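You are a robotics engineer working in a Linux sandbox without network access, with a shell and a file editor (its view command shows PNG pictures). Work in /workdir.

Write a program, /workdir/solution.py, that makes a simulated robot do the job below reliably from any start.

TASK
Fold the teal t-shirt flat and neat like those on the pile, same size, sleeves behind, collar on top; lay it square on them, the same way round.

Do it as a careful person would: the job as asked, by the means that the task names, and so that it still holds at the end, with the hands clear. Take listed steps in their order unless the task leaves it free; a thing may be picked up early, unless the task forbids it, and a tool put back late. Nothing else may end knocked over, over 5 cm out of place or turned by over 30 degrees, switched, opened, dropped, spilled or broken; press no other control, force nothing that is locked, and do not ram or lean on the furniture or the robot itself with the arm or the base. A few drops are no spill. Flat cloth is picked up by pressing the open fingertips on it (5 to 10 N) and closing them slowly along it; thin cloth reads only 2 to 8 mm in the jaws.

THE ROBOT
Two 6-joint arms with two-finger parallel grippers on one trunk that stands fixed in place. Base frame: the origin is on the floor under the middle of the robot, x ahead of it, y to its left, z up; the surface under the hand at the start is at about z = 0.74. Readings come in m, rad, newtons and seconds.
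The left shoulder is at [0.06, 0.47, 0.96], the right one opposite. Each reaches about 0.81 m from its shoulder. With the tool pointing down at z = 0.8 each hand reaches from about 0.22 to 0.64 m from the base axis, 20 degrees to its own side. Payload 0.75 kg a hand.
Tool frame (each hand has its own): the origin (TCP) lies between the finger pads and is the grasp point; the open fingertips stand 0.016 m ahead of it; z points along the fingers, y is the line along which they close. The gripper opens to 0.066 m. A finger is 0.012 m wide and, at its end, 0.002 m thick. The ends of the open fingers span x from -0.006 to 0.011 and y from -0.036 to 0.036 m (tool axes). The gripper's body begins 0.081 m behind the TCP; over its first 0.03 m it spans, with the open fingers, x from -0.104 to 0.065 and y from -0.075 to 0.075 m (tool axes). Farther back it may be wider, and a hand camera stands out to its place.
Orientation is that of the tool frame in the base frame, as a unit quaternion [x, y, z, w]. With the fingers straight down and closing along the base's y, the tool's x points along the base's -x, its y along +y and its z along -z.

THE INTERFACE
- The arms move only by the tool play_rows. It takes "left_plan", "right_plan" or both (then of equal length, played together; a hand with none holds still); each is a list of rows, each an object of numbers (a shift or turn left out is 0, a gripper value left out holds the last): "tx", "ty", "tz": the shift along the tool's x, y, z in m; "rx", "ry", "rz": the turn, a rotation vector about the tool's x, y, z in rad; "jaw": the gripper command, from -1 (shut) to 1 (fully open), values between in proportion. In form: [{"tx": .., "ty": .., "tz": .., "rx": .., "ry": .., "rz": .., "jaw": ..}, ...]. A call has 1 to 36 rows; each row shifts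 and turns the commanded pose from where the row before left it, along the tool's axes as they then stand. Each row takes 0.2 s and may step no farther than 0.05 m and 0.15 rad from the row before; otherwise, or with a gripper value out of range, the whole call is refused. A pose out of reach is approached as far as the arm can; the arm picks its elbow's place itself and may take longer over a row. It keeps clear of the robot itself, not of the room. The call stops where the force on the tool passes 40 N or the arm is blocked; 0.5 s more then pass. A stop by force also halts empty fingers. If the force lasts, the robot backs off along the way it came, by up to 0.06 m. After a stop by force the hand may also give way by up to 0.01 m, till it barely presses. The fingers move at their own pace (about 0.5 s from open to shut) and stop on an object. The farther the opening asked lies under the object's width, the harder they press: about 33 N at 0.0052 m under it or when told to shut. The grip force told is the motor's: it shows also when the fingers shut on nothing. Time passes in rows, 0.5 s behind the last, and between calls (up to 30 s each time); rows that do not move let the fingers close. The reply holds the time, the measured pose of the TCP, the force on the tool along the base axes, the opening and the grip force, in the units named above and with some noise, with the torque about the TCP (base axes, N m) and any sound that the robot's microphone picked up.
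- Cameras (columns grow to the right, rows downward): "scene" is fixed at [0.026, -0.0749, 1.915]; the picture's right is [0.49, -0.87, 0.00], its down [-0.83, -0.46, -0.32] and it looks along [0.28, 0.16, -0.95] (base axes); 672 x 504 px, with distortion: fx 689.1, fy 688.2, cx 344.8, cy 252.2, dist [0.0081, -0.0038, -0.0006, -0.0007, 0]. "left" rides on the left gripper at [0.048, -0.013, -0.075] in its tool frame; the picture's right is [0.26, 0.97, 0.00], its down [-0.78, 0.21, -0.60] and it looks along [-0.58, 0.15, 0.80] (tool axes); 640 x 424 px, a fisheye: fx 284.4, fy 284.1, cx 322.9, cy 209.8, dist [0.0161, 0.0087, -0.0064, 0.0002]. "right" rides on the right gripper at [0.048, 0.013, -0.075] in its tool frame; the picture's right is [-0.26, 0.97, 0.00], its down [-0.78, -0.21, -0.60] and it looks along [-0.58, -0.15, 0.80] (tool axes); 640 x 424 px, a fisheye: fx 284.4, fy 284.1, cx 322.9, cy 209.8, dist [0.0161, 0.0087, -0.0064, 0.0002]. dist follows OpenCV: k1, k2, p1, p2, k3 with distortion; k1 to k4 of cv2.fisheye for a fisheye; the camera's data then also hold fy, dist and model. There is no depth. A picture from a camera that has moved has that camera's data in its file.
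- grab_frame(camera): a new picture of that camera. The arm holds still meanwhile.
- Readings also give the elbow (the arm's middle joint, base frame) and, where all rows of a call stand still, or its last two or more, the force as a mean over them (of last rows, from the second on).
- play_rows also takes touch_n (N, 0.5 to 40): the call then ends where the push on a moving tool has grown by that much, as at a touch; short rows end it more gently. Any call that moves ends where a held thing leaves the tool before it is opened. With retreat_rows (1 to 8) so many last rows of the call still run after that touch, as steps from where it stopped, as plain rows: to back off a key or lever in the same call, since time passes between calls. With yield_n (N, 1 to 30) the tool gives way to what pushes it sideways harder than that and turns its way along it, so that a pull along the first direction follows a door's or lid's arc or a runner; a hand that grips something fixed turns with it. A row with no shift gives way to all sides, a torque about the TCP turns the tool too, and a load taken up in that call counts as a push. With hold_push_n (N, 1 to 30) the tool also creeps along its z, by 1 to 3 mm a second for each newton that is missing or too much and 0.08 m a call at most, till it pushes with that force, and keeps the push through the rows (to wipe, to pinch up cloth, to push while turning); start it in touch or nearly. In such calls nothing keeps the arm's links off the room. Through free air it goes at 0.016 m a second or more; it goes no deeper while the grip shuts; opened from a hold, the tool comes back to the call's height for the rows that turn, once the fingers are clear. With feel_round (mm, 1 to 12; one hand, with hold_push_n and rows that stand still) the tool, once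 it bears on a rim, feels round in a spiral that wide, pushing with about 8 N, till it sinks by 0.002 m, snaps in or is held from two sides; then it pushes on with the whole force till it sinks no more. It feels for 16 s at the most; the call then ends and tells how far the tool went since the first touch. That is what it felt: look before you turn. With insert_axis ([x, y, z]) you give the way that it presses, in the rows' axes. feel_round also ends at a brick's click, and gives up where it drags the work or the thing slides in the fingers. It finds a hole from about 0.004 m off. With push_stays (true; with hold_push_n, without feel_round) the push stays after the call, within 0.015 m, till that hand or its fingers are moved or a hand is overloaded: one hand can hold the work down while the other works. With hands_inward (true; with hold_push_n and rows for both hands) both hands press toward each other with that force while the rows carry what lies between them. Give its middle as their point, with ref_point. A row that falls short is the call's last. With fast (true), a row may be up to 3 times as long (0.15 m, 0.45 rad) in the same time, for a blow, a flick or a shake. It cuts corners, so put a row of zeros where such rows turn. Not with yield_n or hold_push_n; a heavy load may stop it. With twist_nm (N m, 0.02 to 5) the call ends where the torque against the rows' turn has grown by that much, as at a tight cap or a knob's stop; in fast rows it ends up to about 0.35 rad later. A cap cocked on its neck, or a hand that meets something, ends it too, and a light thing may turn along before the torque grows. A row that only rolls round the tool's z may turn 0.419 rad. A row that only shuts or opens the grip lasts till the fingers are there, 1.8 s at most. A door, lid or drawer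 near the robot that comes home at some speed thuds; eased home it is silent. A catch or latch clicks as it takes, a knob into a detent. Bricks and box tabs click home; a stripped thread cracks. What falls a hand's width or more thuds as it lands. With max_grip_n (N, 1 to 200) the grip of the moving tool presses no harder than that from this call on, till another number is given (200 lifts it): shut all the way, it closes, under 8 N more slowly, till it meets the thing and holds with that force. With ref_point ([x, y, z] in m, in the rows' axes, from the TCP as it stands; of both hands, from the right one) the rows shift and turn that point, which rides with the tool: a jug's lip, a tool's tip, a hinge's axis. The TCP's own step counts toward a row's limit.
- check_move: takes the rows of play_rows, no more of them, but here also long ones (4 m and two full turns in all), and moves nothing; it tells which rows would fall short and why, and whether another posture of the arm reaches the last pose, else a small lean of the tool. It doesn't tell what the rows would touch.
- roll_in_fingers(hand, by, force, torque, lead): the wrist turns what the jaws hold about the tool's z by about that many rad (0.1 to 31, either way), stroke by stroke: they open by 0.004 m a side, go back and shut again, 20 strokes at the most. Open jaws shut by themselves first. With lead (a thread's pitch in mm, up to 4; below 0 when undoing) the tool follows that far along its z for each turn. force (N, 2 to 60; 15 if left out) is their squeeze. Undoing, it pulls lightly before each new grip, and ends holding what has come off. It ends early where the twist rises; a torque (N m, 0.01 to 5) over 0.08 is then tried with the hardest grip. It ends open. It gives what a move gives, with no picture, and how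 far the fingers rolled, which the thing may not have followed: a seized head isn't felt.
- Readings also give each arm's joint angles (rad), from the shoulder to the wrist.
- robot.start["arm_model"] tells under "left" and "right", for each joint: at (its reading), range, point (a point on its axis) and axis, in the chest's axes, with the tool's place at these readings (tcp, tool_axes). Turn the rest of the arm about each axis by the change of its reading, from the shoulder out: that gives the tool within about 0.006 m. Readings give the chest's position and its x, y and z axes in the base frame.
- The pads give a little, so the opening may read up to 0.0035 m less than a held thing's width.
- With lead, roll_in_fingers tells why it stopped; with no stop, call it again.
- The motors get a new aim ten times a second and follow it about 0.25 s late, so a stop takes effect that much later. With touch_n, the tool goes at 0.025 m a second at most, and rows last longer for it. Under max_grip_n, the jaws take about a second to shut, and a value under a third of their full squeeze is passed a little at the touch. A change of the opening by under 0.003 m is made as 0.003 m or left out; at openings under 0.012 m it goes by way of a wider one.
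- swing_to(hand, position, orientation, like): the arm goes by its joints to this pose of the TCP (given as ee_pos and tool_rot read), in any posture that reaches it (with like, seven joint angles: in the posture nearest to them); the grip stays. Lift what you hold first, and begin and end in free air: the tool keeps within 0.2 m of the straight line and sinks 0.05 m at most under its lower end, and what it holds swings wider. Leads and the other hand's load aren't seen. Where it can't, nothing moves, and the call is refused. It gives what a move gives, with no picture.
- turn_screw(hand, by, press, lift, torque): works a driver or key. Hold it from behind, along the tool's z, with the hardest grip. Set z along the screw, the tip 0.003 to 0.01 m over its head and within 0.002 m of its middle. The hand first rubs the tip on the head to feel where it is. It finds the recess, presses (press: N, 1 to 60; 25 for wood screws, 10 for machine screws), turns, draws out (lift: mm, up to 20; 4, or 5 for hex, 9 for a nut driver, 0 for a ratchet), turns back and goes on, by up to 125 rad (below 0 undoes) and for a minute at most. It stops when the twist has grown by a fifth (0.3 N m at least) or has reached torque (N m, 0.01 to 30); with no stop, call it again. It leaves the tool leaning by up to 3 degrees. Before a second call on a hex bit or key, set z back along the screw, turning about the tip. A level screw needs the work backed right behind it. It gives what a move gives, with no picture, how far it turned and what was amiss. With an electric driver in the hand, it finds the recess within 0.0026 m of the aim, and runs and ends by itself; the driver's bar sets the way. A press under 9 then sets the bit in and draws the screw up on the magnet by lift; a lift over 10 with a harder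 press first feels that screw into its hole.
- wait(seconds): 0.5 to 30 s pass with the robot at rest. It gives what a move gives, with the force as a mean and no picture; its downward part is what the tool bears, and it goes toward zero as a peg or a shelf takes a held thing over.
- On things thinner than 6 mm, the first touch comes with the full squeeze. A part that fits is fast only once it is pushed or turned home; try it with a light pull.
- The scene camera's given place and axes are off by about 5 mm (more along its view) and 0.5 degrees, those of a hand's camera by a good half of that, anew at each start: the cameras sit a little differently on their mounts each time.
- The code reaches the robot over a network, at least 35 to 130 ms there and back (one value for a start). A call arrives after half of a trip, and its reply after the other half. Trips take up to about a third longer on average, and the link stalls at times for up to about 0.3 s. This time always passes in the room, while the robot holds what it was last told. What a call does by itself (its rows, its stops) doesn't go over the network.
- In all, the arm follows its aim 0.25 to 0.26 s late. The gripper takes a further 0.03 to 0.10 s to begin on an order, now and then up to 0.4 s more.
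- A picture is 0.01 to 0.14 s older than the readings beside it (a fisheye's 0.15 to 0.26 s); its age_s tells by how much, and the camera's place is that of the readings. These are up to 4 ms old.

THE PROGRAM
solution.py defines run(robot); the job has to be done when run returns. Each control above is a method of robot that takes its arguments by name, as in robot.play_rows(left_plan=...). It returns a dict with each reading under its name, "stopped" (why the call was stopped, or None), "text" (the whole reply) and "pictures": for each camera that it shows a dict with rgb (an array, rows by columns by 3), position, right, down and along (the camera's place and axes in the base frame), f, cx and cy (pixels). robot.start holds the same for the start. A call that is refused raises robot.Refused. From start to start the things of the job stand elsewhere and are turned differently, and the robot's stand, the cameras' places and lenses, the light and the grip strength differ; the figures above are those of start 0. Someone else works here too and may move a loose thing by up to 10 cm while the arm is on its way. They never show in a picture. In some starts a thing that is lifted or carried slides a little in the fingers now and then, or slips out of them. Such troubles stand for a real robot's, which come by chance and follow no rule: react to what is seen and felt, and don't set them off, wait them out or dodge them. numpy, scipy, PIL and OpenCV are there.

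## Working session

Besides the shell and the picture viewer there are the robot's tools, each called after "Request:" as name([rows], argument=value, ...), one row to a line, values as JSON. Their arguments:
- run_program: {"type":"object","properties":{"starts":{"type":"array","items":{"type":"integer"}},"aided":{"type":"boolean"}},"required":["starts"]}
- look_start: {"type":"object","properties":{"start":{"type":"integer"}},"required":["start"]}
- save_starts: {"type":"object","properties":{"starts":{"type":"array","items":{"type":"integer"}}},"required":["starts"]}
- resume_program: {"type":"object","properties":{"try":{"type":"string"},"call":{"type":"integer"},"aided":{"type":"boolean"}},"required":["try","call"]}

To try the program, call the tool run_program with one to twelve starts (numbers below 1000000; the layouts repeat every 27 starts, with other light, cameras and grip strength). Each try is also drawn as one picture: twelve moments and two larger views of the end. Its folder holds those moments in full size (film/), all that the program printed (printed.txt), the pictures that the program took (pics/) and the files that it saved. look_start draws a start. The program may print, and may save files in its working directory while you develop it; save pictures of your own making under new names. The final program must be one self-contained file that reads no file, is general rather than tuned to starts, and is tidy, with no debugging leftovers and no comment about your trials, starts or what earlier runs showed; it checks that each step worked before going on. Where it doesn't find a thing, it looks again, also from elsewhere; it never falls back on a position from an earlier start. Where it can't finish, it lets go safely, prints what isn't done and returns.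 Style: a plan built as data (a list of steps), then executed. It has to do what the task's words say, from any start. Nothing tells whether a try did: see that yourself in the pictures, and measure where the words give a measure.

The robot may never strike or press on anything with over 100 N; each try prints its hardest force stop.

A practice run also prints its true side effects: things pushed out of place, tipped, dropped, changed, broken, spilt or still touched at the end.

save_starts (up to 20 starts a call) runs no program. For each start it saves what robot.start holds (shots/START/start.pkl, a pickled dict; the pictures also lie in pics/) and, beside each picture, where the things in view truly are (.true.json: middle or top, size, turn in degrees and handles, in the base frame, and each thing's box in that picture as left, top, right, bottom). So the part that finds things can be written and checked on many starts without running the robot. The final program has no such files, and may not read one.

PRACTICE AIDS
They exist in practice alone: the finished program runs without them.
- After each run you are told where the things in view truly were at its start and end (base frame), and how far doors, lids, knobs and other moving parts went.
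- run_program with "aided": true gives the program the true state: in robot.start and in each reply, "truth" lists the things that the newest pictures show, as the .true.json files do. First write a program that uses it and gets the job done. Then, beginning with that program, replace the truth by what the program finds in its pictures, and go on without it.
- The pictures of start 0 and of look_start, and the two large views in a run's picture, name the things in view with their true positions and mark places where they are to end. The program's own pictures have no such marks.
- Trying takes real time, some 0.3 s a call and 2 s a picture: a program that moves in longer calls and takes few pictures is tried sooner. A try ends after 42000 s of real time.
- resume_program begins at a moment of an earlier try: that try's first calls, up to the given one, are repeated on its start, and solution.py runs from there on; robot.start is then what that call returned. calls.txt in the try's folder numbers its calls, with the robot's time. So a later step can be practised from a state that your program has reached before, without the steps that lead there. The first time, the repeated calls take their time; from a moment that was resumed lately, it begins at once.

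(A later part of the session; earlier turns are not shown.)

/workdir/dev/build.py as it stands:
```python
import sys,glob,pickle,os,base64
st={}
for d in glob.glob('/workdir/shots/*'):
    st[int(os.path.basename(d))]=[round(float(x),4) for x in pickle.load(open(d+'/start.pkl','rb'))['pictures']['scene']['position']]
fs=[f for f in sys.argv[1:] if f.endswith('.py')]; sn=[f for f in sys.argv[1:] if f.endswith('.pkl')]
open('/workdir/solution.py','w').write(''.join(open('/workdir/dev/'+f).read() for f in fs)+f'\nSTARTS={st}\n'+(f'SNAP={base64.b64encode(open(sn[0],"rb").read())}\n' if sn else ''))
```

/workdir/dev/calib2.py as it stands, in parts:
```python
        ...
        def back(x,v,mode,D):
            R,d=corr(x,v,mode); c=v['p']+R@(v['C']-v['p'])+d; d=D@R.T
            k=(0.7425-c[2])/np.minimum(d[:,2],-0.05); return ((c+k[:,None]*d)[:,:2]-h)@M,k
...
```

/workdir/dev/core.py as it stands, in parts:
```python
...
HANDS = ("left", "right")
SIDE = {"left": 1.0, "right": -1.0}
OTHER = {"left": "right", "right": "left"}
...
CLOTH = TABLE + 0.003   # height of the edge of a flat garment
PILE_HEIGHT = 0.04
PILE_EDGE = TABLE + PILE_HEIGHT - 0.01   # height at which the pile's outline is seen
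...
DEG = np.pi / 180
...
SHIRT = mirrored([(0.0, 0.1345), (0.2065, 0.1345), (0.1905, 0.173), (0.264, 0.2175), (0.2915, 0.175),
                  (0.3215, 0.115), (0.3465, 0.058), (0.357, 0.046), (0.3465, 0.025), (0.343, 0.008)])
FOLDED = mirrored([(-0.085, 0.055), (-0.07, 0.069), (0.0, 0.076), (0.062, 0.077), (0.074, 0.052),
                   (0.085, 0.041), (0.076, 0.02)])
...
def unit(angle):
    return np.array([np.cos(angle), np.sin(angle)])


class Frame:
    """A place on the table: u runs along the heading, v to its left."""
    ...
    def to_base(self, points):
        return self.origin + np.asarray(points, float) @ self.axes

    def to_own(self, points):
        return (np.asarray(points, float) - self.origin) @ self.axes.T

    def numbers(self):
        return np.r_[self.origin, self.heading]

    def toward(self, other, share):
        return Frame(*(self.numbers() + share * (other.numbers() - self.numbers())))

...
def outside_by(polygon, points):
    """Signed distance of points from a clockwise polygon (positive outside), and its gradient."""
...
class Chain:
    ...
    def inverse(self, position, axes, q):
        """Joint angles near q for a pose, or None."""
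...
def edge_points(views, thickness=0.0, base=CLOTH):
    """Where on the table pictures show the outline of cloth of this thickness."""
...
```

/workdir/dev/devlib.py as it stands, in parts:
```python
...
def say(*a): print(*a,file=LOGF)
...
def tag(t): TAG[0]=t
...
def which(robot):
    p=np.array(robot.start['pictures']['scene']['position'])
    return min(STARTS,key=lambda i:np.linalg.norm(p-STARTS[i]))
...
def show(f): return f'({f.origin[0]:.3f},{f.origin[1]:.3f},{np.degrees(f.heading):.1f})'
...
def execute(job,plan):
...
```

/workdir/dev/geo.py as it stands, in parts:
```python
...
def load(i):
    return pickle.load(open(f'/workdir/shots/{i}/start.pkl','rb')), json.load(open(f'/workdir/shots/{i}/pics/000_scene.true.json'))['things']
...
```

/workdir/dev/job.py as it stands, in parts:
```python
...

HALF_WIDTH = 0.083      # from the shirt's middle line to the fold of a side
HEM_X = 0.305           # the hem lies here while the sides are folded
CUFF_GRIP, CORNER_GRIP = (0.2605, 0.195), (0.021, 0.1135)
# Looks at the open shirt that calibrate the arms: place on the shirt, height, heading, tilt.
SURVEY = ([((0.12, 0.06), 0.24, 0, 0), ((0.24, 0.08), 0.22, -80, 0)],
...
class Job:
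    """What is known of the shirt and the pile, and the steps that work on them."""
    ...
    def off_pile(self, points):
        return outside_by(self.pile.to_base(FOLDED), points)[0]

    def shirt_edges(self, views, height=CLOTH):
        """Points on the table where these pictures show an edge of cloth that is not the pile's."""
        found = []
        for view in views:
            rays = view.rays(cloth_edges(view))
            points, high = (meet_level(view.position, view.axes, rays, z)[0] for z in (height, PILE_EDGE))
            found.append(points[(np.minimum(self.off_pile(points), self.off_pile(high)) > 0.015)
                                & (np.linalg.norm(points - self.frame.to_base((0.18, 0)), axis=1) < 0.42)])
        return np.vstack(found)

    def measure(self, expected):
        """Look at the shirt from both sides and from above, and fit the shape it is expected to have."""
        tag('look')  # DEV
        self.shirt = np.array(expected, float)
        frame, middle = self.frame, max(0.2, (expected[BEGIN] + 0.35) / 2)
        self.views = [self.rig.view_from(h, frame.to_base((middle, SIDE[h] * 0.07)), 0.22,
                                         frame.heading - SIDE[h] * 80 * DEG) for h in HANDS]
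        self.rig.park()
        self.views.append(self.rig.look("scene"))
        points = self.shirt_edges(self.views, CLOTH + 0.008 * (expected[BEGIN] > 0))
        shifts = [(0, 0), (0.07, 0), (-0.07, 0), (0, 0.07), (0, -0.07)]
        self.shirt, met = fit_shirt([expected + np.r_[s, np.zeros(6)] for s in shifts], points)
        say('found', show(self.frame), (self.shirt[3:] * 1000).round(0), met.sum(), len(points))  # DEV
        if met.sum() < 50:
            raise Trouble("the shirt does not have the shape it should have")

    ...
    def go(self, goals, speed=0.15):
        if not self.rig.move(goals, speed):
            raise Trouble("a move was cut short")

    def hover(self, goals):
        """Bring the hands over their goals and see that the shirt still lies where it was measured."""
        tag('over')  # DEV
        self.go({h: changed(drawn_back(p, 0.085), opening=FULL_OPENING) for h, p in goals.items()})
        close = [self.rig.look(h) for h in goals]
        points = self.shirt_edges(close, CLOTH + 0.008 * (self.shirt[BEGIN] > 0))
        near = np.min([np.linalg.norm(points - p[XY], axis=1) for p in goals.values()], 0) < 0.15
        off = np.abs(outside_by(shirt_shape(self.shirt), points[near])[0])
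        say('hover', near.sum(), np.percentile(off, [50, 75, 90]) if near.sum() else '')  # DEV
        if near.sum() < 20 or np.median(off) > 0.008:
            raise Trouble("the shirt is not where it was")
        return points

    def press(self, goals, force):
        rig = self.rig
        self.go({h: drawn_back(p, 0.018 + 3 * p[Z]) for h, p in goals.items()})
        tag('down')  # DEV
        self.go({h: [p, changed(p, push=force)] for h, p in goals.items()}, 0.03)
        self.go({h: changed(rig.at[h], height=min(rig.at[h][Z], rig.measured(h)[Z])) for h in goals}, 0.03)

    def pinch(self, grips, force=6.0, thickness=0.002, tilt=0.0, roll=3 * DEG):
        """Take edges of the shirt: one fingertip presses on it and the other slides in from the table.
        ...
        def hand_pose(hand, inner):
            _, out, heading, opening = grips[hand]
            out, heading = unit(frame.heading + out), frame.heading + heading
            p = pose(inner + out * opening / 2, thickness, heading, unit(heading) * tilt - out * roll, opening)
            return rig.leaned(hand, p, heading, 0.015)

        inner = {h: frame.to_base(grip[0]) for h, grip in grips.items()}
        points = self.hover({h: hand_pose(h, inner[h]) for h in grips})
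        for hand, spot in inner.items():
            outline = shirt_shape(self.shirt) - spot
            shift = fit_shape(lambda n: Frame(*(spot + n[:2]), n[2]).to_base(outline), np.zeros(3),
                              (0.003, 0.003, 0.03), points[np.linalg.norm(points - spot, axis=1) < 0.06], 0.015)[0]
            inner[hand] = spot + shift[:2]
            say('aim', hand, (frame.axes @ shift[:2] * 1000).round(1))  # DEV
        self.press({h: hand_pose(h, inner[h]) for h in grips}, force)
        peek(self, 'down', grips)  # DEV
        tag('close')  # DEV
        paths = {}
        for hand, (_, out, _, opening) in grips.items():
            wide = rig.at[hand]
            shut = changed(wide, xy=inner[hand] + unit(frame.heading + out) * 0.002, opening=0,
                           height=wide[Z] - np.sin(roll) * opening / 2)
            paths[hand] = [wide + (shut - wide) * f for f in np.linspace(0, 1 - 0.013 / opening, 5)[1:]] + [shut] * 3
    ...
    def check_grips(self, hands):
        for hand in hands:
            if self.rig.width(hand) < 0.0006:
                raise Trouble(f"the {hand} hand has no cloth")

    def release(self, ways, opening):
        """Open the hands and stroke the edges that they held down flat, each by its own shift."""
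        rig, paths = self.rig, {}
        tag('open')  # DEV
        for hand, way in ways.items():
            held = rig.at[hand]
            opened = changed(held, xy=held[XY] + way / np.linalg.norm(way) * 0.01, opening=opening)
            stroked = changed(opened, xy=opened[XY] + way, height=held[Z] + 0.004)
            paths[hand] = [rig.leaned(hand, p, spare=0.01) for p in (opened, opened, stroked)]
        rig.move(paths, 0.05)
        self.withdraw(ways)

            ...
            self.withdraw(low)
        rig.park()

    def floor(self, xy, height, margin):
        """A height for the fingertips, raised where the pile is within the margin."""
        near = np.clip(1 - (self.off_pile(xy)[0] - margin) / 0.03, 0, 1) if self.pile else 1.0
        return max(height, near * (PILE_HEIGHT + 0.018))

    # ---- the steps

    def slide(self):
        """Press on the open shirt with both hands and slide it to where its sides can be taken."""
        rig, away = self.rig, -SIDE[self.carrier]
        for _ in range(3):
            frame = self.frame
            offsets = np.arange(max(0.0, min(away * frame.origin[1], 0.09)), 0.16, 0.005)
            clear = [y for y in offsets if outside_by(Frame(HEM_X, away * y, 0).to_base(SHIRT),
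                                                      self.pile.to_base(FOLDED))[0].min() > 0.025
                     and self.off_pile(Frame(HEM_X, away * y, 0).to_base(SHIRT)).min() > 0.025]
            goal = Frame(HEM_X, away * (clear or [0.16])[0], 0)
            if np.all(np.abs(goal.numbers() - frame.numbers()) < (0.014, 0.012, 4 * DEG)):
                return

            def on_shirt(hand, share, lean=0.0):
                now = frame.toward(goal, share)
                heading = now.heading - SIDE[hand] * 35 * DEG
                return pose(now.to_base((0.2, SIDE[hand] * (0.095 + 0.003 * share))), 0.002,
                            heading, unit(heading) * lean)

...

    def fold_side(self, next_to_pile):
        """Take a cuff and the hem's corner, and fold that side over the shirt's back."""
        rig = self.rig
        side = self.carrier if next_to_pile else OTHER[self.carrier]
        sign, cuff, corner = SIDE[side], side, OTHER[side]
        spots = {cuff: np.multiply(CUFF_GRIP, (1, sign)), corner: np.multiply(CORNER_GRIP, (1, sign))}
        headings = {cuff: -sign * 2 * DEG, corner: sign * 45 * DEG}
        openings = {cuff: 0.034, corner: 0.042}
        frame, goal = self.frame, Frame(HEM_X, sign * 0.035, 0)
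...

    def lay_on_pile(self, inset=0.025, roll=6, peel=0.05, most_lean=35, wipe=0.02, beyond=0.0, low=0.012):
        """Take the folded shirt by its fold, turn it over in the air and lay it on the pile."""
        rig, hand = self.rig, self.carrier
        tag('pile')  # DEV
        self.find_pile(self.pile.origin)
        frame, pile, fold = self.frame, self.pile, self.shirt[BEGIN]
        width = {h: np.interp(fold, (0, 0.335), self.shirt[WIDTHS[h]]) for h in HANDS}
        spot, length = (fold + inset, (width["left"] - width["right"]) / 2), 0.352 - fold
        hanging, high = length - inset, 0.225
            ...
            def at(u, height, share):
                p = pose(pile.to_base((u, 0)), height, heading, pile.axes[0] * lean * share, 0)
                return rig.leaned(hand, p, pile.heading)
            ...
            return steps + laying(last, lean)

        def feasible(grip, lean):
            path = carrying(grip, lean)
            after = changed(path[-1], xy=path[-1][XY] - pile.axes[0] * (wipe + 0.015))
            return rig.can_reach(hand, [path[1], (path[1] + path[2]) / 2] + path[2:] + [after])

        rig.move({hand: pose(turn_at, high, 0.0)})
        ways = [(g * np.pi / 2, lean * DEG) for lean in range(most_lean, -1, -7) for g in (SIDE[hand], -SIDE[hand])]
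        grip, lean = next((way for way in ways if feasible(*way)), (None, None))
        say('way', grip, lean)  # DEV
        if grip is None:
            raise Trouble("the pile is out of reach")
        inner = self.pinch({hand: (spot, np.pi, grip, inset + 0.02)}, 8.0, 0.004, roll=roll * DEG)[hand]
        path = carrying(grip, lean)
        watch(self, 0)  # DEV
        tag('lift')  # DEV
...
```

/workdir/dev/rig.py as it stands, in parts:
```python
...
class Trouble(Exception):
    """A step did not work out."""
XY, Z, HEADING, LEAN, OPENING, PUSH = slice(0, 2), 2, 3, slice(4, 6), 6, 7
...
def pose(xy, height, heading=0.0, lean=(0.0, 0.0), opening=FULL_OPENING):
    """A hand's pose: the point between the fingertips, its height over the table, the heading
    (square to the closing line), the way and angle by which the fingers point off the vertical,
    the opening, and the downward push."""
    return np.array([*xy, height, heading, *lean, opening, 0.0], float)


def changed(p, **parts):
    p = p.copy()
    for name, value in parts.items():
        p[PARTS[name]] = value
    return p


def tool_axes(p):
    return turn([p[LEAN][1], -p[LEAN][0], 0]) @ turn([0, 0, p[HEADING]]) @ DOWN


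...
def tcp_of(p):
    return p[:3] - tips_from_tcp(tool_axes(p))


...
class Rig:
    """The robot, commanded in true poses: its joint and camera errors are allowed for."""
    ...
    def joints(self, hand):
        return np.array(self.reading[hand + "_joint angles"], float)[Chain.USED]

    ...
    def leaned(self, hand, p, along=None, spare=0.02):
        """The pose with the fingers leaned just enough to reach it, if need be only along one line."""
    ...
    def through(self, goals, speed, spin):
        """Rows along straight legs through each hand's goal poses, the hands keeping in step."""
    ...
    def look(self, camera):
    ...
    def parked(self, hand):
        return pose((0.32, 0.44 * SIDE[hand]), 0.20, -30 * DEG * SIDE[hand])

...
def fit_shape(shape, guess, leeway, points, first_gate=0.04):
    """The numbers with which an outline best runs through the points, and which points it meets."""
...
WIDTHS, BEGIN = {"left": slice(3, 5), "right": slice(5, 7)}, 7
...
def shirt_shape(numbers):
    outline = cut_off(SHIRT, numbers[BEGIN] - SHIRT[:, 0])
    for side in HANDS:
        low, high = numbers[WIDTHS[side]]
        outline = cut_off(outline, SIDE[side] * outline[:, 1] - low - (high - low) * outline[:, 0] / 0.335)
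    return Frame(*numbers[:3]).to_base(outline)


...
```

View /workdir/start0/pics/000_scene.png

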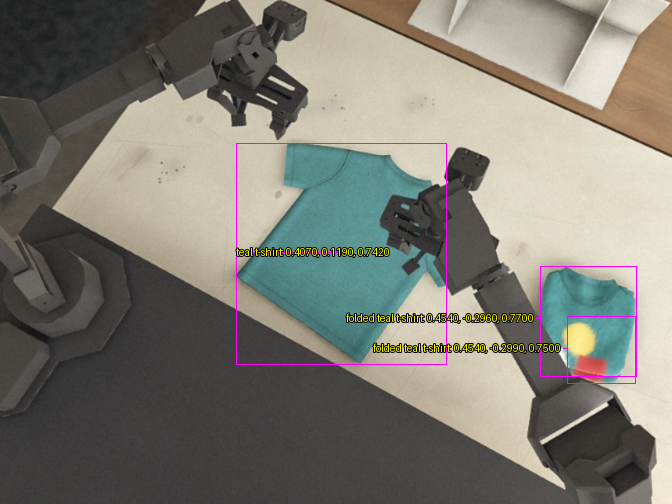

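View /workdir/runs/016_start0/film.png

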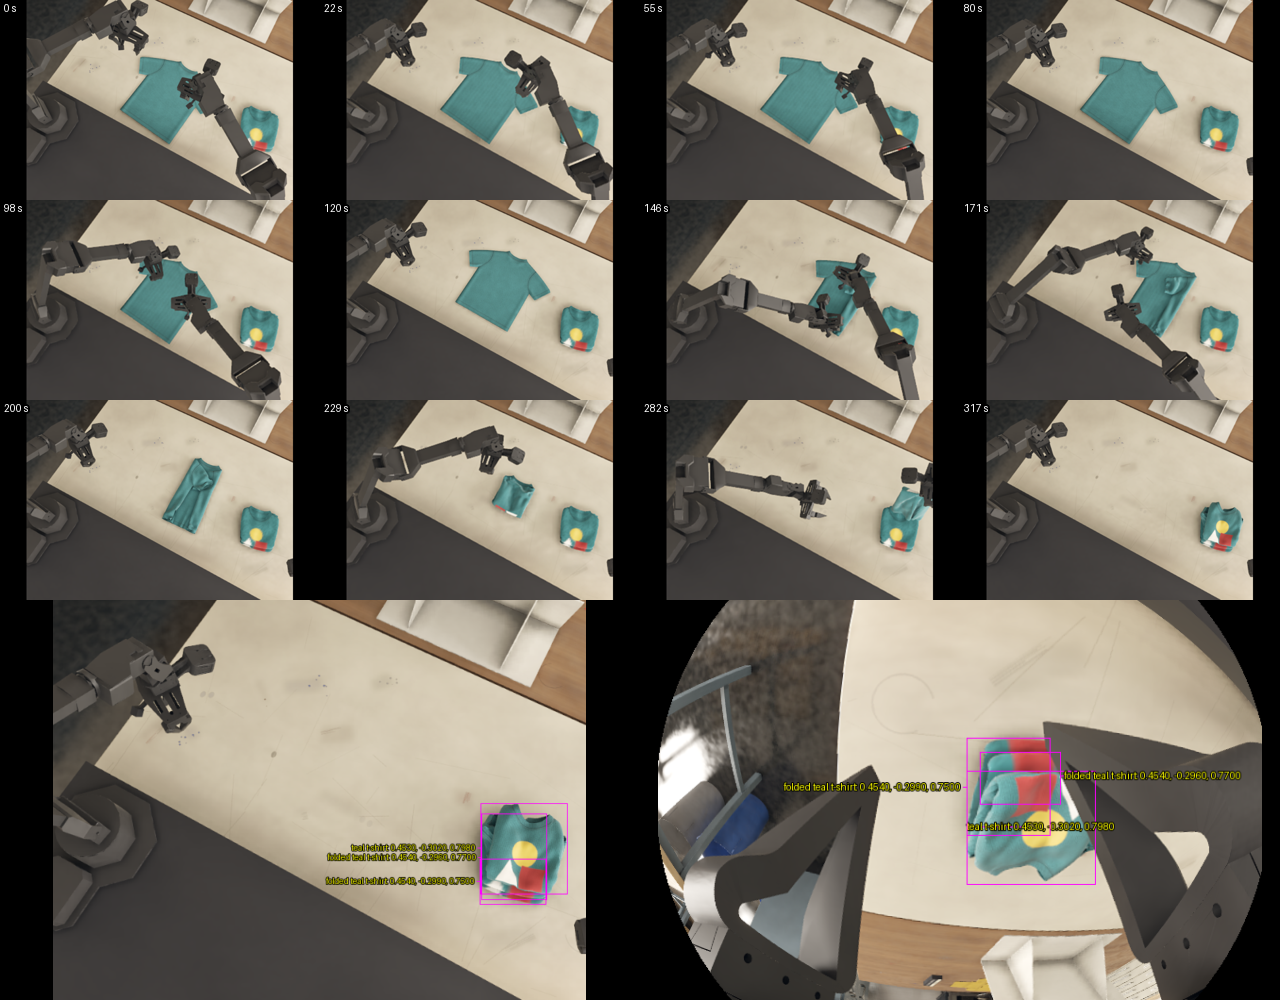

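```bash
cd /workdir/dev; cp job.py job_v2.py; python3 - <<'EOF'
s=open('job.py').read()
def rep(a,b,n=1):
    global s
    assert s.count(a)>=1,a
    s=s.replace(a,b) if n==0 else s.replace(a,b,n)
def between(a,b,new):
    global s
    i=s.index(a); j=s.index(b,i); s=s[:i]+new+s[j:]
between("HALF_WIDTH = ","# Looks at",'''FOLD_WIDTHS = (0.074, 0.080)   # from the shirt's middle line to the fold of a side, at the hem and the shoulder
HEM_X = 0.305                  # the hem lies here while the sides are folded
CUFF_GRIP, CORNER_GRIP = (0.2605, 0.197), (0.016, 0.1185)
''')
between("    def shirt_edges(","    def measure(",'''    def clearance(self, outline):
        return min(self.off_pile(outline).min(), outside_by(outline, self.pile.to_base(FOLDED))[0].min())

    def shirt_edges(self, views):
        """Points on the table where these pictures show an edge of cloth that is not the pile's."""
        flat, high = edge_points(views), edge_points(views, base=PILE_EDGE)
        u, v = self.frame.to_own(flat).T
        doubled = (u < 0.33) & (np.where(v > 0, *(self.shirt[WIDTHS[h]][0] for h in HANDS)) < 0.2)
        points = np.where(doubled[:, None], edge_points(views, 0.022 if self.shirt[BEGIN] > 0 else 0.012), flat)
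        return points[(np.minimum(self.off_pile(flat), self.off_pile(high)) > 0.015) & (np.hypot(u - 0.18, v) < 0.42)]

    def shift_at(self, spot, points, radius, leeway):
        """How far the outline around a spot lies from its measured place, and how many points say so."""
        outline = shirt_shape(self.shirt) - spot
        shift, met = fit_shape(lambda n: Frame(*(spot + n[:2]), n[2]).to_base(outline), np.zeros(3),
                               (leeway, leeway, 0.03), points[np.linalg.norm(points - spot, axis=1) < radius], radius / 4)
        return shift[:2], met.sum()

''')
rep("self.shirt_edges(self.views, CLOTH + 0.008 * (expected[BEGIN] > 0))","self.shirt_edges(self.views)")
between("        close = [self.rig.look(h) for h in goals]","    def press(",'''        points = self.shirt_edges([self.rig.look(h) for h in goals])
        shift, met = self.shift_at(np.mean([p[XY] for p in goals.values()], 0), points, 0.25, 0.03)
        say('hover', met, len(points), (shift * 1000).round(1))  # DEV
        if met < 12 or np.linalg.norm(shift) > 0.016:
            raise Trouble("the shirt is not where it was")
        return points

''')
between("        for hand, spot in inner.items():","        self.press({h: hand_pose",'''        for hand, spot in inner.items():
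            inner[hand] = spot + self.shift_at(spot, points, 0.06, 0.003)[0]
            say('aim', hand, (frame.axes @ (inner[hand] - spot) * 1000).round(1))  # DEV
''')
between("            opened = changed(held,","            paths[hand] = [rig.leaned(hand, p, spare=0.01) for p in (opened",'''            opened = changed(held, xy=held[XY] + way / np.linalg.norm(way) * 0.01, opening=opening)
            stroked = changed(opened, xy=opened[XY] + way, height=held[Z] + 0.004)
''')
between("    def floor(","    # ---- the steps",'''    def floor(self, xy, height, margin, over_pile=PILE_HEIGHT + 0.018):
        """A height for the fingertips, raised where the pile is within the margin."""
        near = np.clip(1 - (self.off_pile(xy)[0] - margin) / 0.03, 0, 1) if self.pile else 1.0
        return max(height, near * over_pile)

''')
between("            clear = [y for y in offsets","            def on_shirt",'''            clear = [y for y in offsets if self.clearance(Frame(HEM_X, away * y, 0).to_base(SHIRT)) > 0.036]
            goal = Frame(HEM_X, away * (clear or [0.16])[0], 0)
            if (np.all(np.abs(goal.numbers() - frame.numbers()) < (0.014, 0.016, 4 * DEG))
                    and (not clear or self.clearance(frame.to_base(SHIRT)) > 0.022)):
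                return

''')
between("    def fold_side(","    def lay_on_pile(",'''    def folding_place(self, side):
        """Where the shirt has to lie for the hands to reach through the fold of a side, clear of the pile."""
        sign = SIDE[side]
        body = SHIRT[[0, 1, -2, -1]]
        places = [Frame(HEM_X + 0.008 * t, sign * (0.035 - 0.047 * t), sign * 4 * DEG * t) for t in np.linspace(0, 1, 6)]
        return next((f for f in places if side != self.carrier or self.clearance(f.to_base(body)) > 0.012), places[-1])

    def fold_side(self, next_to_pile, k=0.8, end=0.012, wipe=0.016, allowance=0.012):
        """Take a cuff and the hem's corner, and fold that side over the shirt's back."""
        rig = self.rig
        side = self.carrier if next_to_pile else OTHER[self.carrier]
        sign, cuff, corner = SIDE[side], side, OTHER[side]
        spots = {cuff: np.multiply(CUFF_GRIP, (1, sign)), corner: np.multiply(CORNER_GRIP, (1, sign))}
        headings = {cuff: -sign * 2 * DEG, corner: sign * 45 * DEG}
        openings = {cuff: 0.03, corner: 0.034}
        frame, goal = self.frame, self.folding_place(side)
        say('goal', show(goal))  # DEV
        self.pinch({h: (spots[h], headings[h] + sign * np.pi / 2, headings[h], openings[h]) for h in HANDS})

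        def over_pile(hand, p):
            height = self.floor(p[XY], p[Z], 0.05, 0.085) if hand == cuff else self.floor(p[XY], p[Z], 0.012)
            return changed(p, xy=p[XY] - sign * goal.axes[1] * 0.25 * (height - p[Z]), height=height)

        tag('drag')  # DEV
        self.go({h: [rig.leaned(h, over_pile(h, changed(rig.at[h], xy=now.to_base(spots[h]), height=0.014, push=0,
                                                        heading=now.heading + headings[h])), spare=0.015)
                     for now in (frame.toward(goal, f) for f in np.linspace(0, 1, 7))] for h in HANDS}, 0.08)
        self.check_grips(HANDS)
        self.shirt[:3] = goal.numbers()
        points = self.shirt_edges([rig.look(c) for c in ("scene", *HANDS)])
        points = points[sign * goal.to_own(points)[:, 1] < 0.04]
        self.shirt[:3], met = fit_shape(lambda n: shirt_shape(np.r_[n, self.shirt[3:]]), goal.numbers(),
                                        (0.01, 0.01, 0.05), points, 0.02)
        now = self.frame
        say('dragged', show(now), met.sum(), len(points))  # DEV
        probe(self, 'drag')  # DEV

        paths = {h: [] for h in HANDS}
        for hand in HANDS:
            start, (u, v) = rig.at[hand], np.abs(spots[hand])
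            hinge = np.interp(u, (0, 0.335), FOLD_WIDTHS) + allowance / 2
            for share in np.arange(1, 13) / 12:
                angle = np.pi * share
                p = changed(start, height=(k if hand == corner else 0.8) * (v - hinge) * np.sin(angle) + 0.012 + (end - 0.012) * share,
                            lean=start[LEAN] * (1 - share), xy=now.to_base((u, sign * (hinge + (v - hinge) * np.cos(angle)))))
                if hand == corner:
                    p[HEADING] -= sign * 70 * DEG * share
                    p[LEAN] += unit(now.heading + sign * 70 * DEG) * 35 * DEG * share
                paths[hand].append(rig.leaned(hand, over_pile(hand, p) if share < 0.5 else p, spare=0.015))
        tag('arc')  # DEV
        self.go(paths, 0.12)
        self.check_grips(HANDS)
        probe(self, 'arc')  # DEV
        self.release({cuff: -sign * now.axes[1] * 0.03, corner: -sign * now.axes[1] * wipe}, 0.022)
        probe(self, 'open')  # DEV
        expected = self.shirt.copy()
        expected[WIDTHS[side]] = FOLD_WIDTHS
        self.measure(expected)

    def fold_in_half(self, inset=0.014, opening=0.028, hem_end=0.33, wipe=0.025):
        """Take the hem with both hands and lay it on the shoulders."""
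        rig, frame, top = self.rig, self.frame, 0.16
        spots = {h: (inset, SIDE[h] * max(0.046, self.shirt[WIDTHS[h]][0] - 0.024)) for h in HANDS}
        self.pinch({h: (spots[h], np.pi, SIDE[h] * np.pi / 2, opening) for h in HANDS}, 7.0, 0.003, -16 * DEG)
        tag('lift')  # DEV
        self.go({h: [changed(rig.at[h], push=0, height=0.015),
                     changed(rig.at[h], push=0, xy=frame.to_base((0.29 - frame.origin[0], spots[h][1])), height=top)]
                 for h in HANDS}, 0.1)
        self.check_grips(HANDS)
        self.shirt[:2] = frame.to_base((0.19 - frame.origin[0], 0))
        points = self.shirt_edges([rig.look(c) for c in ("scene", *HANDS)])
        u, v = self.frame.to_own(points).T
        points = points[(u > 0.23) & (np.abs(v) < 0.14)]
        self.shirt[:3], met = fit_shape(lambda n: shirt_shape(np.r_[n, self.shirt[3:]]), self.shirt[:3],
                                        (0.05, 0.005, 0.01), points)
        now = self.frame
        say('lifted', show(now), met.sum(), len(points))  # DEV
        probe(self, 'lift')  # DEV
        widening = {h: np.diff(self.shirt[WIDTHS[h]])[0] for h in HANDS}
        paths = {}
        for hand in HANDS:
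            start = rig.at[hand]
            end = now.to_base((hem_end - inset, spots[hand][1] + (widening["left"] - widening["right"]) / 2))
            paths[hand] = [rig.leaned(hand, changed(start, xy=start[XY] + (end - start[XY]) * np.sin(angle),
                                                    height=0.025 + (top - 0.025) * np.cos(angle) ** 1.3), spare=0.015)
                           for angle in np.linspace(0, 89.9, 9)[1:] * DEG]
        tag('lay')  # DEV
        self.go(paths, 0.12)
        self.check_grips(HANDS)
        probe(self, 'arc')  # DEV
        self.release({h: now.axes[0] * wipe for h in HANDS}, 0.026)
        probe(self, 'open')  # DEV
        self.measure(np.r_[self.shirt[:BEGIN], 0.18])

''')
rep("def lay_on_pile(self, inset=0.025, roll=6, peel=0.05, most_lean=35, wipe=0.02, beyond=0.0, low=0.012):","def lay_on_pile(self, inset=0.025, roll=6, peel=0.05, most_lean=35, wipe=0.02, beyond=0.0, low=0.012, first=1):")
rep("for g in (SIDE[hand], -SIDE[hand])]","for g in (first * SIDE[hand], -first * SIDE[hand])]")
open('job.py','w').write(s)
d=open('devlib.py').read()
d+='''
def probe(job,name):
    r=job.rig.robot.grab_frame(camera='scene')
    for t in r.get('truth',[]):
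        if t['name']=='teal t-shirt':
            P=np.array(t['own_corners']+[t['neck']]); Q=np.c_[job.frame.to_own(P[:,:2]),P[:,2]-0.74]
            say('PROBE',name,' '.join('(%d,%d,%d)'%tuple(q*1000) for q in Q),'top',round((t['top_z']-0.74)*1000))
'''
open('devlib.py','w').write(d)
EOF
cat > e13.py <<'EOF'

def run(robot):
    st=which(robot); job=Job(robot)
    A=dict(); B=dict(k=1.1,end=0.016,wipe=0.001); C=dict(k=1.1,wipe=0.008); D=dict(k=1.1,end=0.02,wipe=0.012)
    fl,kw={0:(A,dict(inset=0.015)),1:(B,dict(inset=0.02)),3:(C,dict(inset=0.025)),14:(D,dict(inset=0.015)),
           18:(A,dict(inset=0.02)),26:(B,dict(inset=0.025)),9:(C,dict(inset=0.015)),21:(D,dict(inset=0.02,first=-1)),
           4:(A,dict(inset=0.025,first=-1)),7:(B,dict(inset=0.015,first=-1)),12:(C,dict(inset=0.02)),22:(D,dict(inset=0.025))}[st]
    execute(job,[('survey',Job.survey,{}),('slide',Job.slide,{}),('flap1',Job.fold_side,dict(next_to_pile=True,**fl)),('flap2',Job.fold_side,dict(next_to_pile=False,**fl)),('half',Job.fold_in_half,{}),('onpile',Job.lay_on_pile,kw)])
EOF
python3 build.py core.py rig.py devlib.py job.py e13.py; python3 -m pyflakes ../solution.py 2>/dev/null | head; cd /tmp && python3 - <<'EOF'
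import sys,pickle,numpy as np
sys.path.insert(0,'/workdir'); import solution as S
from solution import *
class R:
    class Refused(Exception): pass
r=R(); r.start=pickle.load(open('/workdir/shots/0/start.pkl','rb'))
rig=Rig(r)
print(np.degrees(rig.chain['left'].range).round())
for h in HANDS:
    q=rig.joints(h)
    for p in rig.through({h:[rig.parked(h),pose((0.32,0.05*SIDE[h]),0.003,SIDE[h]*np.pi/2,unit(SIDE[h]*np.pi/2)*-16*DEG)]},0.15,0.55)[h]:
        q=rig.chain[h].inverse(tcp_of(p),tool_axes(p),q)
    print(h,np.degrees(q).round())
    for xy,z in (((0.29,0.05),0.16),((0.29,0.0),0.16),((0.51,0.05),0.025),((0.53,0.02),0.025)):
        p=rig.leaned(h,pose((xy[0],xy[1]*SIDE[h]),z,SIDE[h]*np.pi/2,unit(SIDE[h]*np.pi/2)*-16*DEG),spare=0.015)
        q=rig.chain[h].inverse(tcp_of(p),tool_axes(p),q); print(xy,np.degrees(q).round(),np.degrees(p[LEAN]).round())
EOF
```

```text
[[-175.  175.]
 [-104.   70.]
 [   2.  178.]
 [-175.  175.]
 [-105.  126.]
 [-175.  175.]]
left [ 54.  38.  97.  17.  34. 131.]
(0.29, 0.05) [ 57.  18.  95.  11.  54. 142.] [ -0. -16.]
(0.29, 0.0) [ 61.  26.  82.   9.  58. 147.] [ -0. -16.]
(0.51, 0.05) [ 39.  60.  47.  14.  64. 124.] [ -0. -16.]
(0.53, 0.02) [ 40.  63.  42.  15.  58. 123.] [  5. -21.]
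right [ 54.  38.  97.  17.  34. 131.]
(0.29, 0.05) [ 57.  18.  95.  11.  54. 142.] [-0. 16.]
(0.29, 0.0) [ 61.  26.  82.   9.  58. 147.] [-0. 16.]
(0.51, 0.05) [ 39.  60.  47.  14.  64. 124.] [-0. 16.]
(0.53, 0.02) [ 40.  63.  42.  15.  58. 123.] [ 5. 21.]
```

Request:
run_program(starts=[0,1,3,14,18,26,9,21,4,7,12,22], aided=true)

```text
start 0: the program ran to its end; ended at 322 s after 231 calls; force stops 0; side effects: none; picture: runs/018_start0/film.png
truly, at the start (base frame, m): teal t-shirt middle [0.407, 0.119, 0.742], its own corners (two of the hem, then the upper outer ends) [[0.21, 0.006, 0.742], [0.241, 0.273, 0.745], [0.518, 0.316, 0.743], [0.47, -0.099, 0.743]], the middle of its top edge [0.566, 0.1, 0.742], 100% lying open; folded teal t-shirt middle [0.454, -0.296, 0.77], turned -77.0 degrees; folded teal t-shirt middle [0.454, -0.299, 0.75], turned -79.0 degrees
truly, at the end (base frame, m): teal t-shirt middle [0.433, -0.307, 0.798], its own corners (two of the hem, then the upper outer ends) [[0.466, -0.273, 0.782], [0.477, -0.351, 0.785], [0.465, -0.252, 0.786], [0.479, -0.351, 0.794]], the middle of its top edge [0.526, -0.292, 0.782], 26% lying open; folded teal t-shirt middle [0.454, -0.296, 0.77], turned -77.0 degrees; folded teal t-shirt middle [0.454, -0.299, 0.75], turned -79.0 degrees

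start 1: the program ran to its end; ended at 338 s after 247 calls; force stops 0; side effects: none; picture: runs/018_start1/film.png
truly, at the start (base frame, m): teal t-shirt middle [0.375, 0.033, 0.742], its own corners (two of the hem, then the upper outer ends) [[0.194, -0.104, 0.742], [0.191, 0.165, 0.745], [0.46, 0.243, 0.743], [0.465, -0.175, 0.743]], the middle of its top edge [0.535, 0.035, 0.742], 100% lying open; folded teal t-shirt middle [0.444, -0.388, 0.77], turned -122.0 degrees; folded teal t-shirt middle [0.436, -0.393, 0.75], turned -124.0 degrees
truly, at the end (base frame, m): teal t-shirt middle [0.434, -0.392, 0.796], its own corners (two of the hem, then the upper outer ends) [[0.464, -0.376, 0.781], [0.428, -0.475, 0.764], [0.497, -0.381, 0.784], [0.469, -0.452, 0.791]], the middle of its top edge [0.506, -0.432, 0.782], 29% lying open; folded teal t-shirt middle [0.444, -0.388, 0.77], turned -122.0 degrees; folded teal t-shirt middle [0.436, -0.393, 0.75], turned -124.0 degrees
TROUBLE onpile the shirt is not where it was

start 3: the program ran to its end; ended at 309 s after 226 calls; force stops 0; side effects: none; picture: runs/018_start3/film.png
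truly, at the start (base frame, m): teal t-shirt middle [0.43, 0.125, 0.742], its own corners (two of the hem, then the upper outer ends) [[0.241, -0.001, 0.742], [0.254, 0.268, 0.745], [0.527, 0.329, 0.743], [0.507, -0.088, 0.743]], the middle of its top edge [0.59, 0.117, 0.742], 100% lying open; folded teal t-shirt middle [0.387, -0.222, 0.77], turned -92.0 degrees; folded teal t-shirt middle [0.384, -0.233, 0.75], turned -95.0 degrees
truly, at the end (base frame, m): teal t-shirt middle [0.381, -0.227, 0.797], its own corners (two of the hem, then the upper outer ends) [[0.416, -0.182, 0.787], [0.43, -0.298, 0.793], [0.415, -0.187, 0.807], [0.389, -0.29, 0.803]], the middle of its top edge [0.455, -0.24, 0.782], 27% lying open; folded teal t-shirt middle [0.387, -0.222, 0.77], turned -92.0 degrees; folded teal t-shirt middle [0.384, -0.233, 0.75], turned -95.0 degrees

start 14: the program ran to its end; ended at 315 s after 229 calls; force stops 0; side effects: none; picture: runs/018_start14/film.png
truly, at the start (base frame, m): teal t-shirt middle [0.497, 0.073, 0.742], its own corners (two of the hem, then the upper outer ends) [[0.332, -0.082, 0.742], [0.3, 0.185, 0.745], [0.559, 0.292, 0.743], [0.609, -0.124, 0.743]], the middle of its top edge [0.656, 0.093, 0.742], 100% lying open; folded teal t-shirt middle [0.507, -0.236, 0.77], turned -67.0 degrees; folded teal t-shirt middle [0.507, -0.239, 0.75], turned -70.0 degrees
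truly, at the end (base frame, m): teal t-shirt middle [0.497, -0.252, 0.797], its own corners (two of the hem, then the upper outer ends) [[0.507, -0.158, 0.783], [0.567, -0.299, 0.781], [0.533, -0.201, 0.792], [0.553, -0.286, 0.79]], the middle of its top edge [0.578, -0.228, 0.783], 28% lying open; folded teal t-shirt middle [0.505, -0.24, 0.77], turned -67.0 degrees; folded teal t-shirt middle [0.507, -0.24, 0.75], turned -70.0 degrees

start 18: the program ran to its end; ended at 321 s after 237 calls; force stops 0; side effects: none; picture: runs/018_start18/film.png
truly, at the start (base frame, m): teal t-shirt middle [0.399, 0.023, 0.742], its own corners (two of the hem, then the upper outer ends) [[0.234, -0.133, 0.742], [0.202, 0.135, 0.745], [0.46, 0.242, 0.743], [0.511, -0.174, 0.743]], the middle of its top edge [0.558, 0.043, 0.742], 100% lying open; folded teal t-shirt middle [0.328, -0.321, 0.77], turned -83.0 degrees; folded teal t-shirt middle [0.328, -0.326, 0.75], turned -86.0 degrees
truly, at the end (base frame, m): teal t-shirt middle [0.311, -0.329, 0.796], its own corners (two of the hem, then the upper outer ends) [[0.349, -0.244, 0.782], [0.379, -0.377, 0.781], [0.357, -0.299, 0.785], [0.372, -0.354, 0.795]], the middle of its top edge [0.393, -0.32, 0.782], 28% lying open; folded teal t-shirt middle [0.328, -0.321, 0.77], turned -83.0 degrees; folded teal t-shirt middle [0.328, -0.326, 0.75], turned -86.0 degrees

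start 26: the program ran to its end; ended at 332 s after 237 calls; force stops 0; side effects: none; picture: runs/018_start26/film.png
truly, at the start (base frame, m): teal t-shirt middle [0.376, -0.117, 0.742], its own corners (two of the hem, then the upper outer ends) [[0.208, -0.269, 0.742], [0.181, -0.001, 0.745], [0.442, 0.1, 0.743], [0.484, -0.316, 0.743]], the middle of its top edge [0.536, -0.101, 0.742], 100% lying open; folded teal t-shirt middle [0.34, -0.521, 0.77], turned -100.0 degrees; folded teal t-shirt middle [0.335, -0.536, 0.75], turned -103.0 degrees
truly, at the end (base frame, m): teal t-shirt middle [0.325, -0.525, 0.795], its own corners (two of the hem, then the upper outer ends) [[0.393, -0.445, 0.781], [0.36, -0.616, 0.773], [0.37, -0.5, 0.784], [0.377, -0.558, 0.785]], the middle of its top edge [0.4, -0.543, 0.782], 32% lying open; folded teal t-shirt middle [0.34, -0.521, 0.77], turned -100.0 degrees; folded teal t-shirt middle [0.335, -0.536, 0.75], turned -103.0 degrees

start 9: the program ran to its end; ended at 330 s after 234 calls; force stops 0; side effects: none; picture: runs/018_start9/film.png
truly, at the start (base frame, m): teal t-shirt middle [0.489, 0.145, 0.742], its own corners (two of the hem, then the upper outer ends) [[0.315, 0.0, 0.742], [0.299, 0.269, 0.745], [0.564, 0.359, 0.743], [0.589, -0.058, 0.743]], the middle of its top edge [0.649, 0.155, 0.742], 100% lying open
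truly, at the end (base frame, m): teal t-shirt middle [0.44, 0.02, 0.753], its own corners (two of the hem, then the upper outer ends) [[0.519, 0.001, 0.744], [0.532, 0.062, 0.753], [0.463, -0.028, 0.75], [0.451, 0.078, 0.746]], the middle of its top edge [0.53, 0.019, 0.742], 27% lying open; folded teal t-shirt middle [0.585, -0.268, 0.77], turned -62.0 degrees; folded teal t-shirt middle [0.586, -0.273, 0.75], turned -65.0 degrees
TROUBLE onpile the shirt is not where it was
TROUBLE onpile the shirt is not where it was
TROUBLE onpile the shirt is not where it was

start 21: the program ran to its end; ended at 307 s after 228 calls; force stops 0; side effects: none; picture: runs/018_start21/film.png
truly, at the start (base frame, m): teal t-shirt middle [0.453, 0.015, 0.742], its own corners (two of the hem, then the upper outer ends) [[0.277, -0.128, 0.742], [0.264, 0.141, 0.745], [0.53, 0.228, 0.743], [0.55, -0.19, 0.743]], the middle of its top edge [0.613, 0.023, 0.742], 100% lying open; folded teal t-shirt middle [0.457, -0.418, 0.77], turned -117.0 degrees; folded teal t-shirt middle [0.45, -0.426, 0.75], turned -119.0 degrees
truly, at the end (base frame, m): teal t-shirt middle [0.436, -0.411, 0.799], its own corners (two of the hem, then the upper outer ends) [[0.517, -0.373, 0.784], [0.454, -0.47, 0.785], [0.469, -0.365, 0.804], [0.444, -0.475, 0.797]], the middle of its top edge [0.529, -0.444, 0.785], 25% lying open; folded teal t-shirt middle [0.457, -0.418, 0.77], turned -117.0 degrees; folded teal t-shirt middle [0.45, -0.426, 0.75], turned -119.0 degrees

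start 4: the program ran to its end; ended at 308 s after 229 calls; force stops 0; side effects: none; picture: runs/018_start4/film.png
truly, at the start (base frame, m): teal t-shirt middle [0.436, 0.083, 0.742], its own corners (two of the hem, then the upper outer ends) [[0.232, -0.016, 0.742], [0.281, 0.249, 0.745], [0.56, 0.273, 0.743], [0.484, -0.138, 0.743]], the middle of its top edge [0.594, 0.054, 0.742], 100% lying open; folded teal t-shirt middle [0.383, -0.227, 0.77], turned -98.0 degrees; folded teal t-shirt middle [0.378, -0.242, 0.75], turned -100.0 degrees
truly, at the end (base frame, m): teal t-shirt middle [0.361, -0.227, 0.798], its own corners (two of the hem, then the upper outer ends) [[0.44, -0.163, 0.796], [0.415, -0.261, 0.785], [0.383, -0.175, 0.798], [0.37, -0.286, 0.804]], the middle of its top edge [0.447, -0.248, 0.785], 26% lying open; folded teal t-shirt middle [0.383, -0.227, 0.77], turned -98.0 degrees; folded teal t-shirt middle [0.378, -0.242, 0.75], turned -100.0 degrees

start 7: the program ran to its end; ended at 327 s after 227 calls; force stops 0; side effects: none; picture: runs/018_start7/film.png
truly, at the start (base frame, m): teal t-shirt middle [0.436, -0.134, 0.742], its own corners (two of the hem, then the upper outer ends) [[0.237, -0.241, 0.742], [0.276, 0.025, 0.745], [0.553, 0.061, 0.743], [0.493, -0.353, 0.743]], the middle of its top edge [0.596, -0.157, 0.742], 100% lying open; folded teal t-shirt middle [0.403, -0.478, 0.77], turned -57.0 degrees; folded teal t-shirt middle [0.404, -0.487, 0.75], turned -60.0 degrees
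truly, at the end (base frame, m): teal t-shirt middle [0.403, -0.486, 0.797], its own corners (two of the hem, then the upper outer ends) [[0.385, -0.396, 0.781], [0.469, -0.511, 0.783], [0.413, -0.431, 0.792], [0.463, -0.475, 0.794]], the middle of its top edge [0.453, -0.45, 0.782], 30% lying open; folded teal t-shirt middle [0.403, -0.479, 0.77], turned -57.0 degrees; folded teal t-shirt middle [0.404, -0.487, 0.75], turned -60.0 degrees

start 12: the program ran to its end; ended at 321 s after 227 calls; force stops 0; side effects: none; picture: runs/018_start12/film.png
truly, at the start (base frame, m): teal t-shirt middle [0.427, 0.051, 0.742], its own corners (two of the hem, then the upper outer ends) [[0.263, -0.105, 0.742], [0.229, 0.162, 0.745], [0.487, 0.27, 0.743], [0.54, -0.145, 0.743]], the middle of its top edge [0.586, 0.071, 0.742], 100% lying open; folded teal t-shirt middle [0.509, -0.287, 0.77], turned -121.0 degrees; folded teal t-shirt middle [0.501, -0.292, 0.75], turned -124.0 degrees
truly, at the end (base frame, m): teal t-shirt middle [0.494, -0.281, 0.799], its own corners (two of the hem, then the upper outer ends) [[0.571, -0.223, 0.782], [0.506, -0.337, 0.784], [0.547, -0.259, 0.796], [0.499, -0.349, 0.796]], the middle of its top edge [0.569, -0.337, 0.786], 28% lying open; folded teal t-shirt middle [0.509, -0.287, 0.77], turned -121.0 degrees; folded teal t-shirt middle [0.501, -0.292, 0.75], turned -124.0 degrees

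start 22: the program ran to its end; ended at 320 s after 227 calls; force stops 0; side effects: none; picture: runs/018_start22/film.png
truly, at the start (base frame, m): teal t-shirt middle [0.417, -0.041, 0.742], its own corners (two of the hem, then the upper outer ends) [[0.239, -0.181, 0.742], [0.23, 0.088, 0.745], [0.498, 0.171, 0.743], [0.511, -0.247, 0.743]], the middle of its top edge [0.577, -0.036, 0.742], 100% lying open; folded teal t-shirt middle [0.404, -0.407, 0.77], turned -50.0 degrees; folded teal t-shirt middle [0.405, -0.417, 0.75], turned -53.0 degrees
truly, at the end (base frame, m): teal t-shirt middle [0.383, -0.412, 0.795], its own corners (two of the hem, then the upper outer ends) [[0.394, -0.346, 0.782], [0.472, -0.451, 0.782], [0.382, -0.356, 0.8], [0.443, -0.421, 0.792]], the middle of its top edge [0.452, -0.353, 0.782], 29% lying open; folded teal t-shirt middle [0.404, -0.407, 0.77], turned -50.0 degrees; folded teal t-shirt middle [0.405, -0.417, 0.75], turned -53.0 degrees
```

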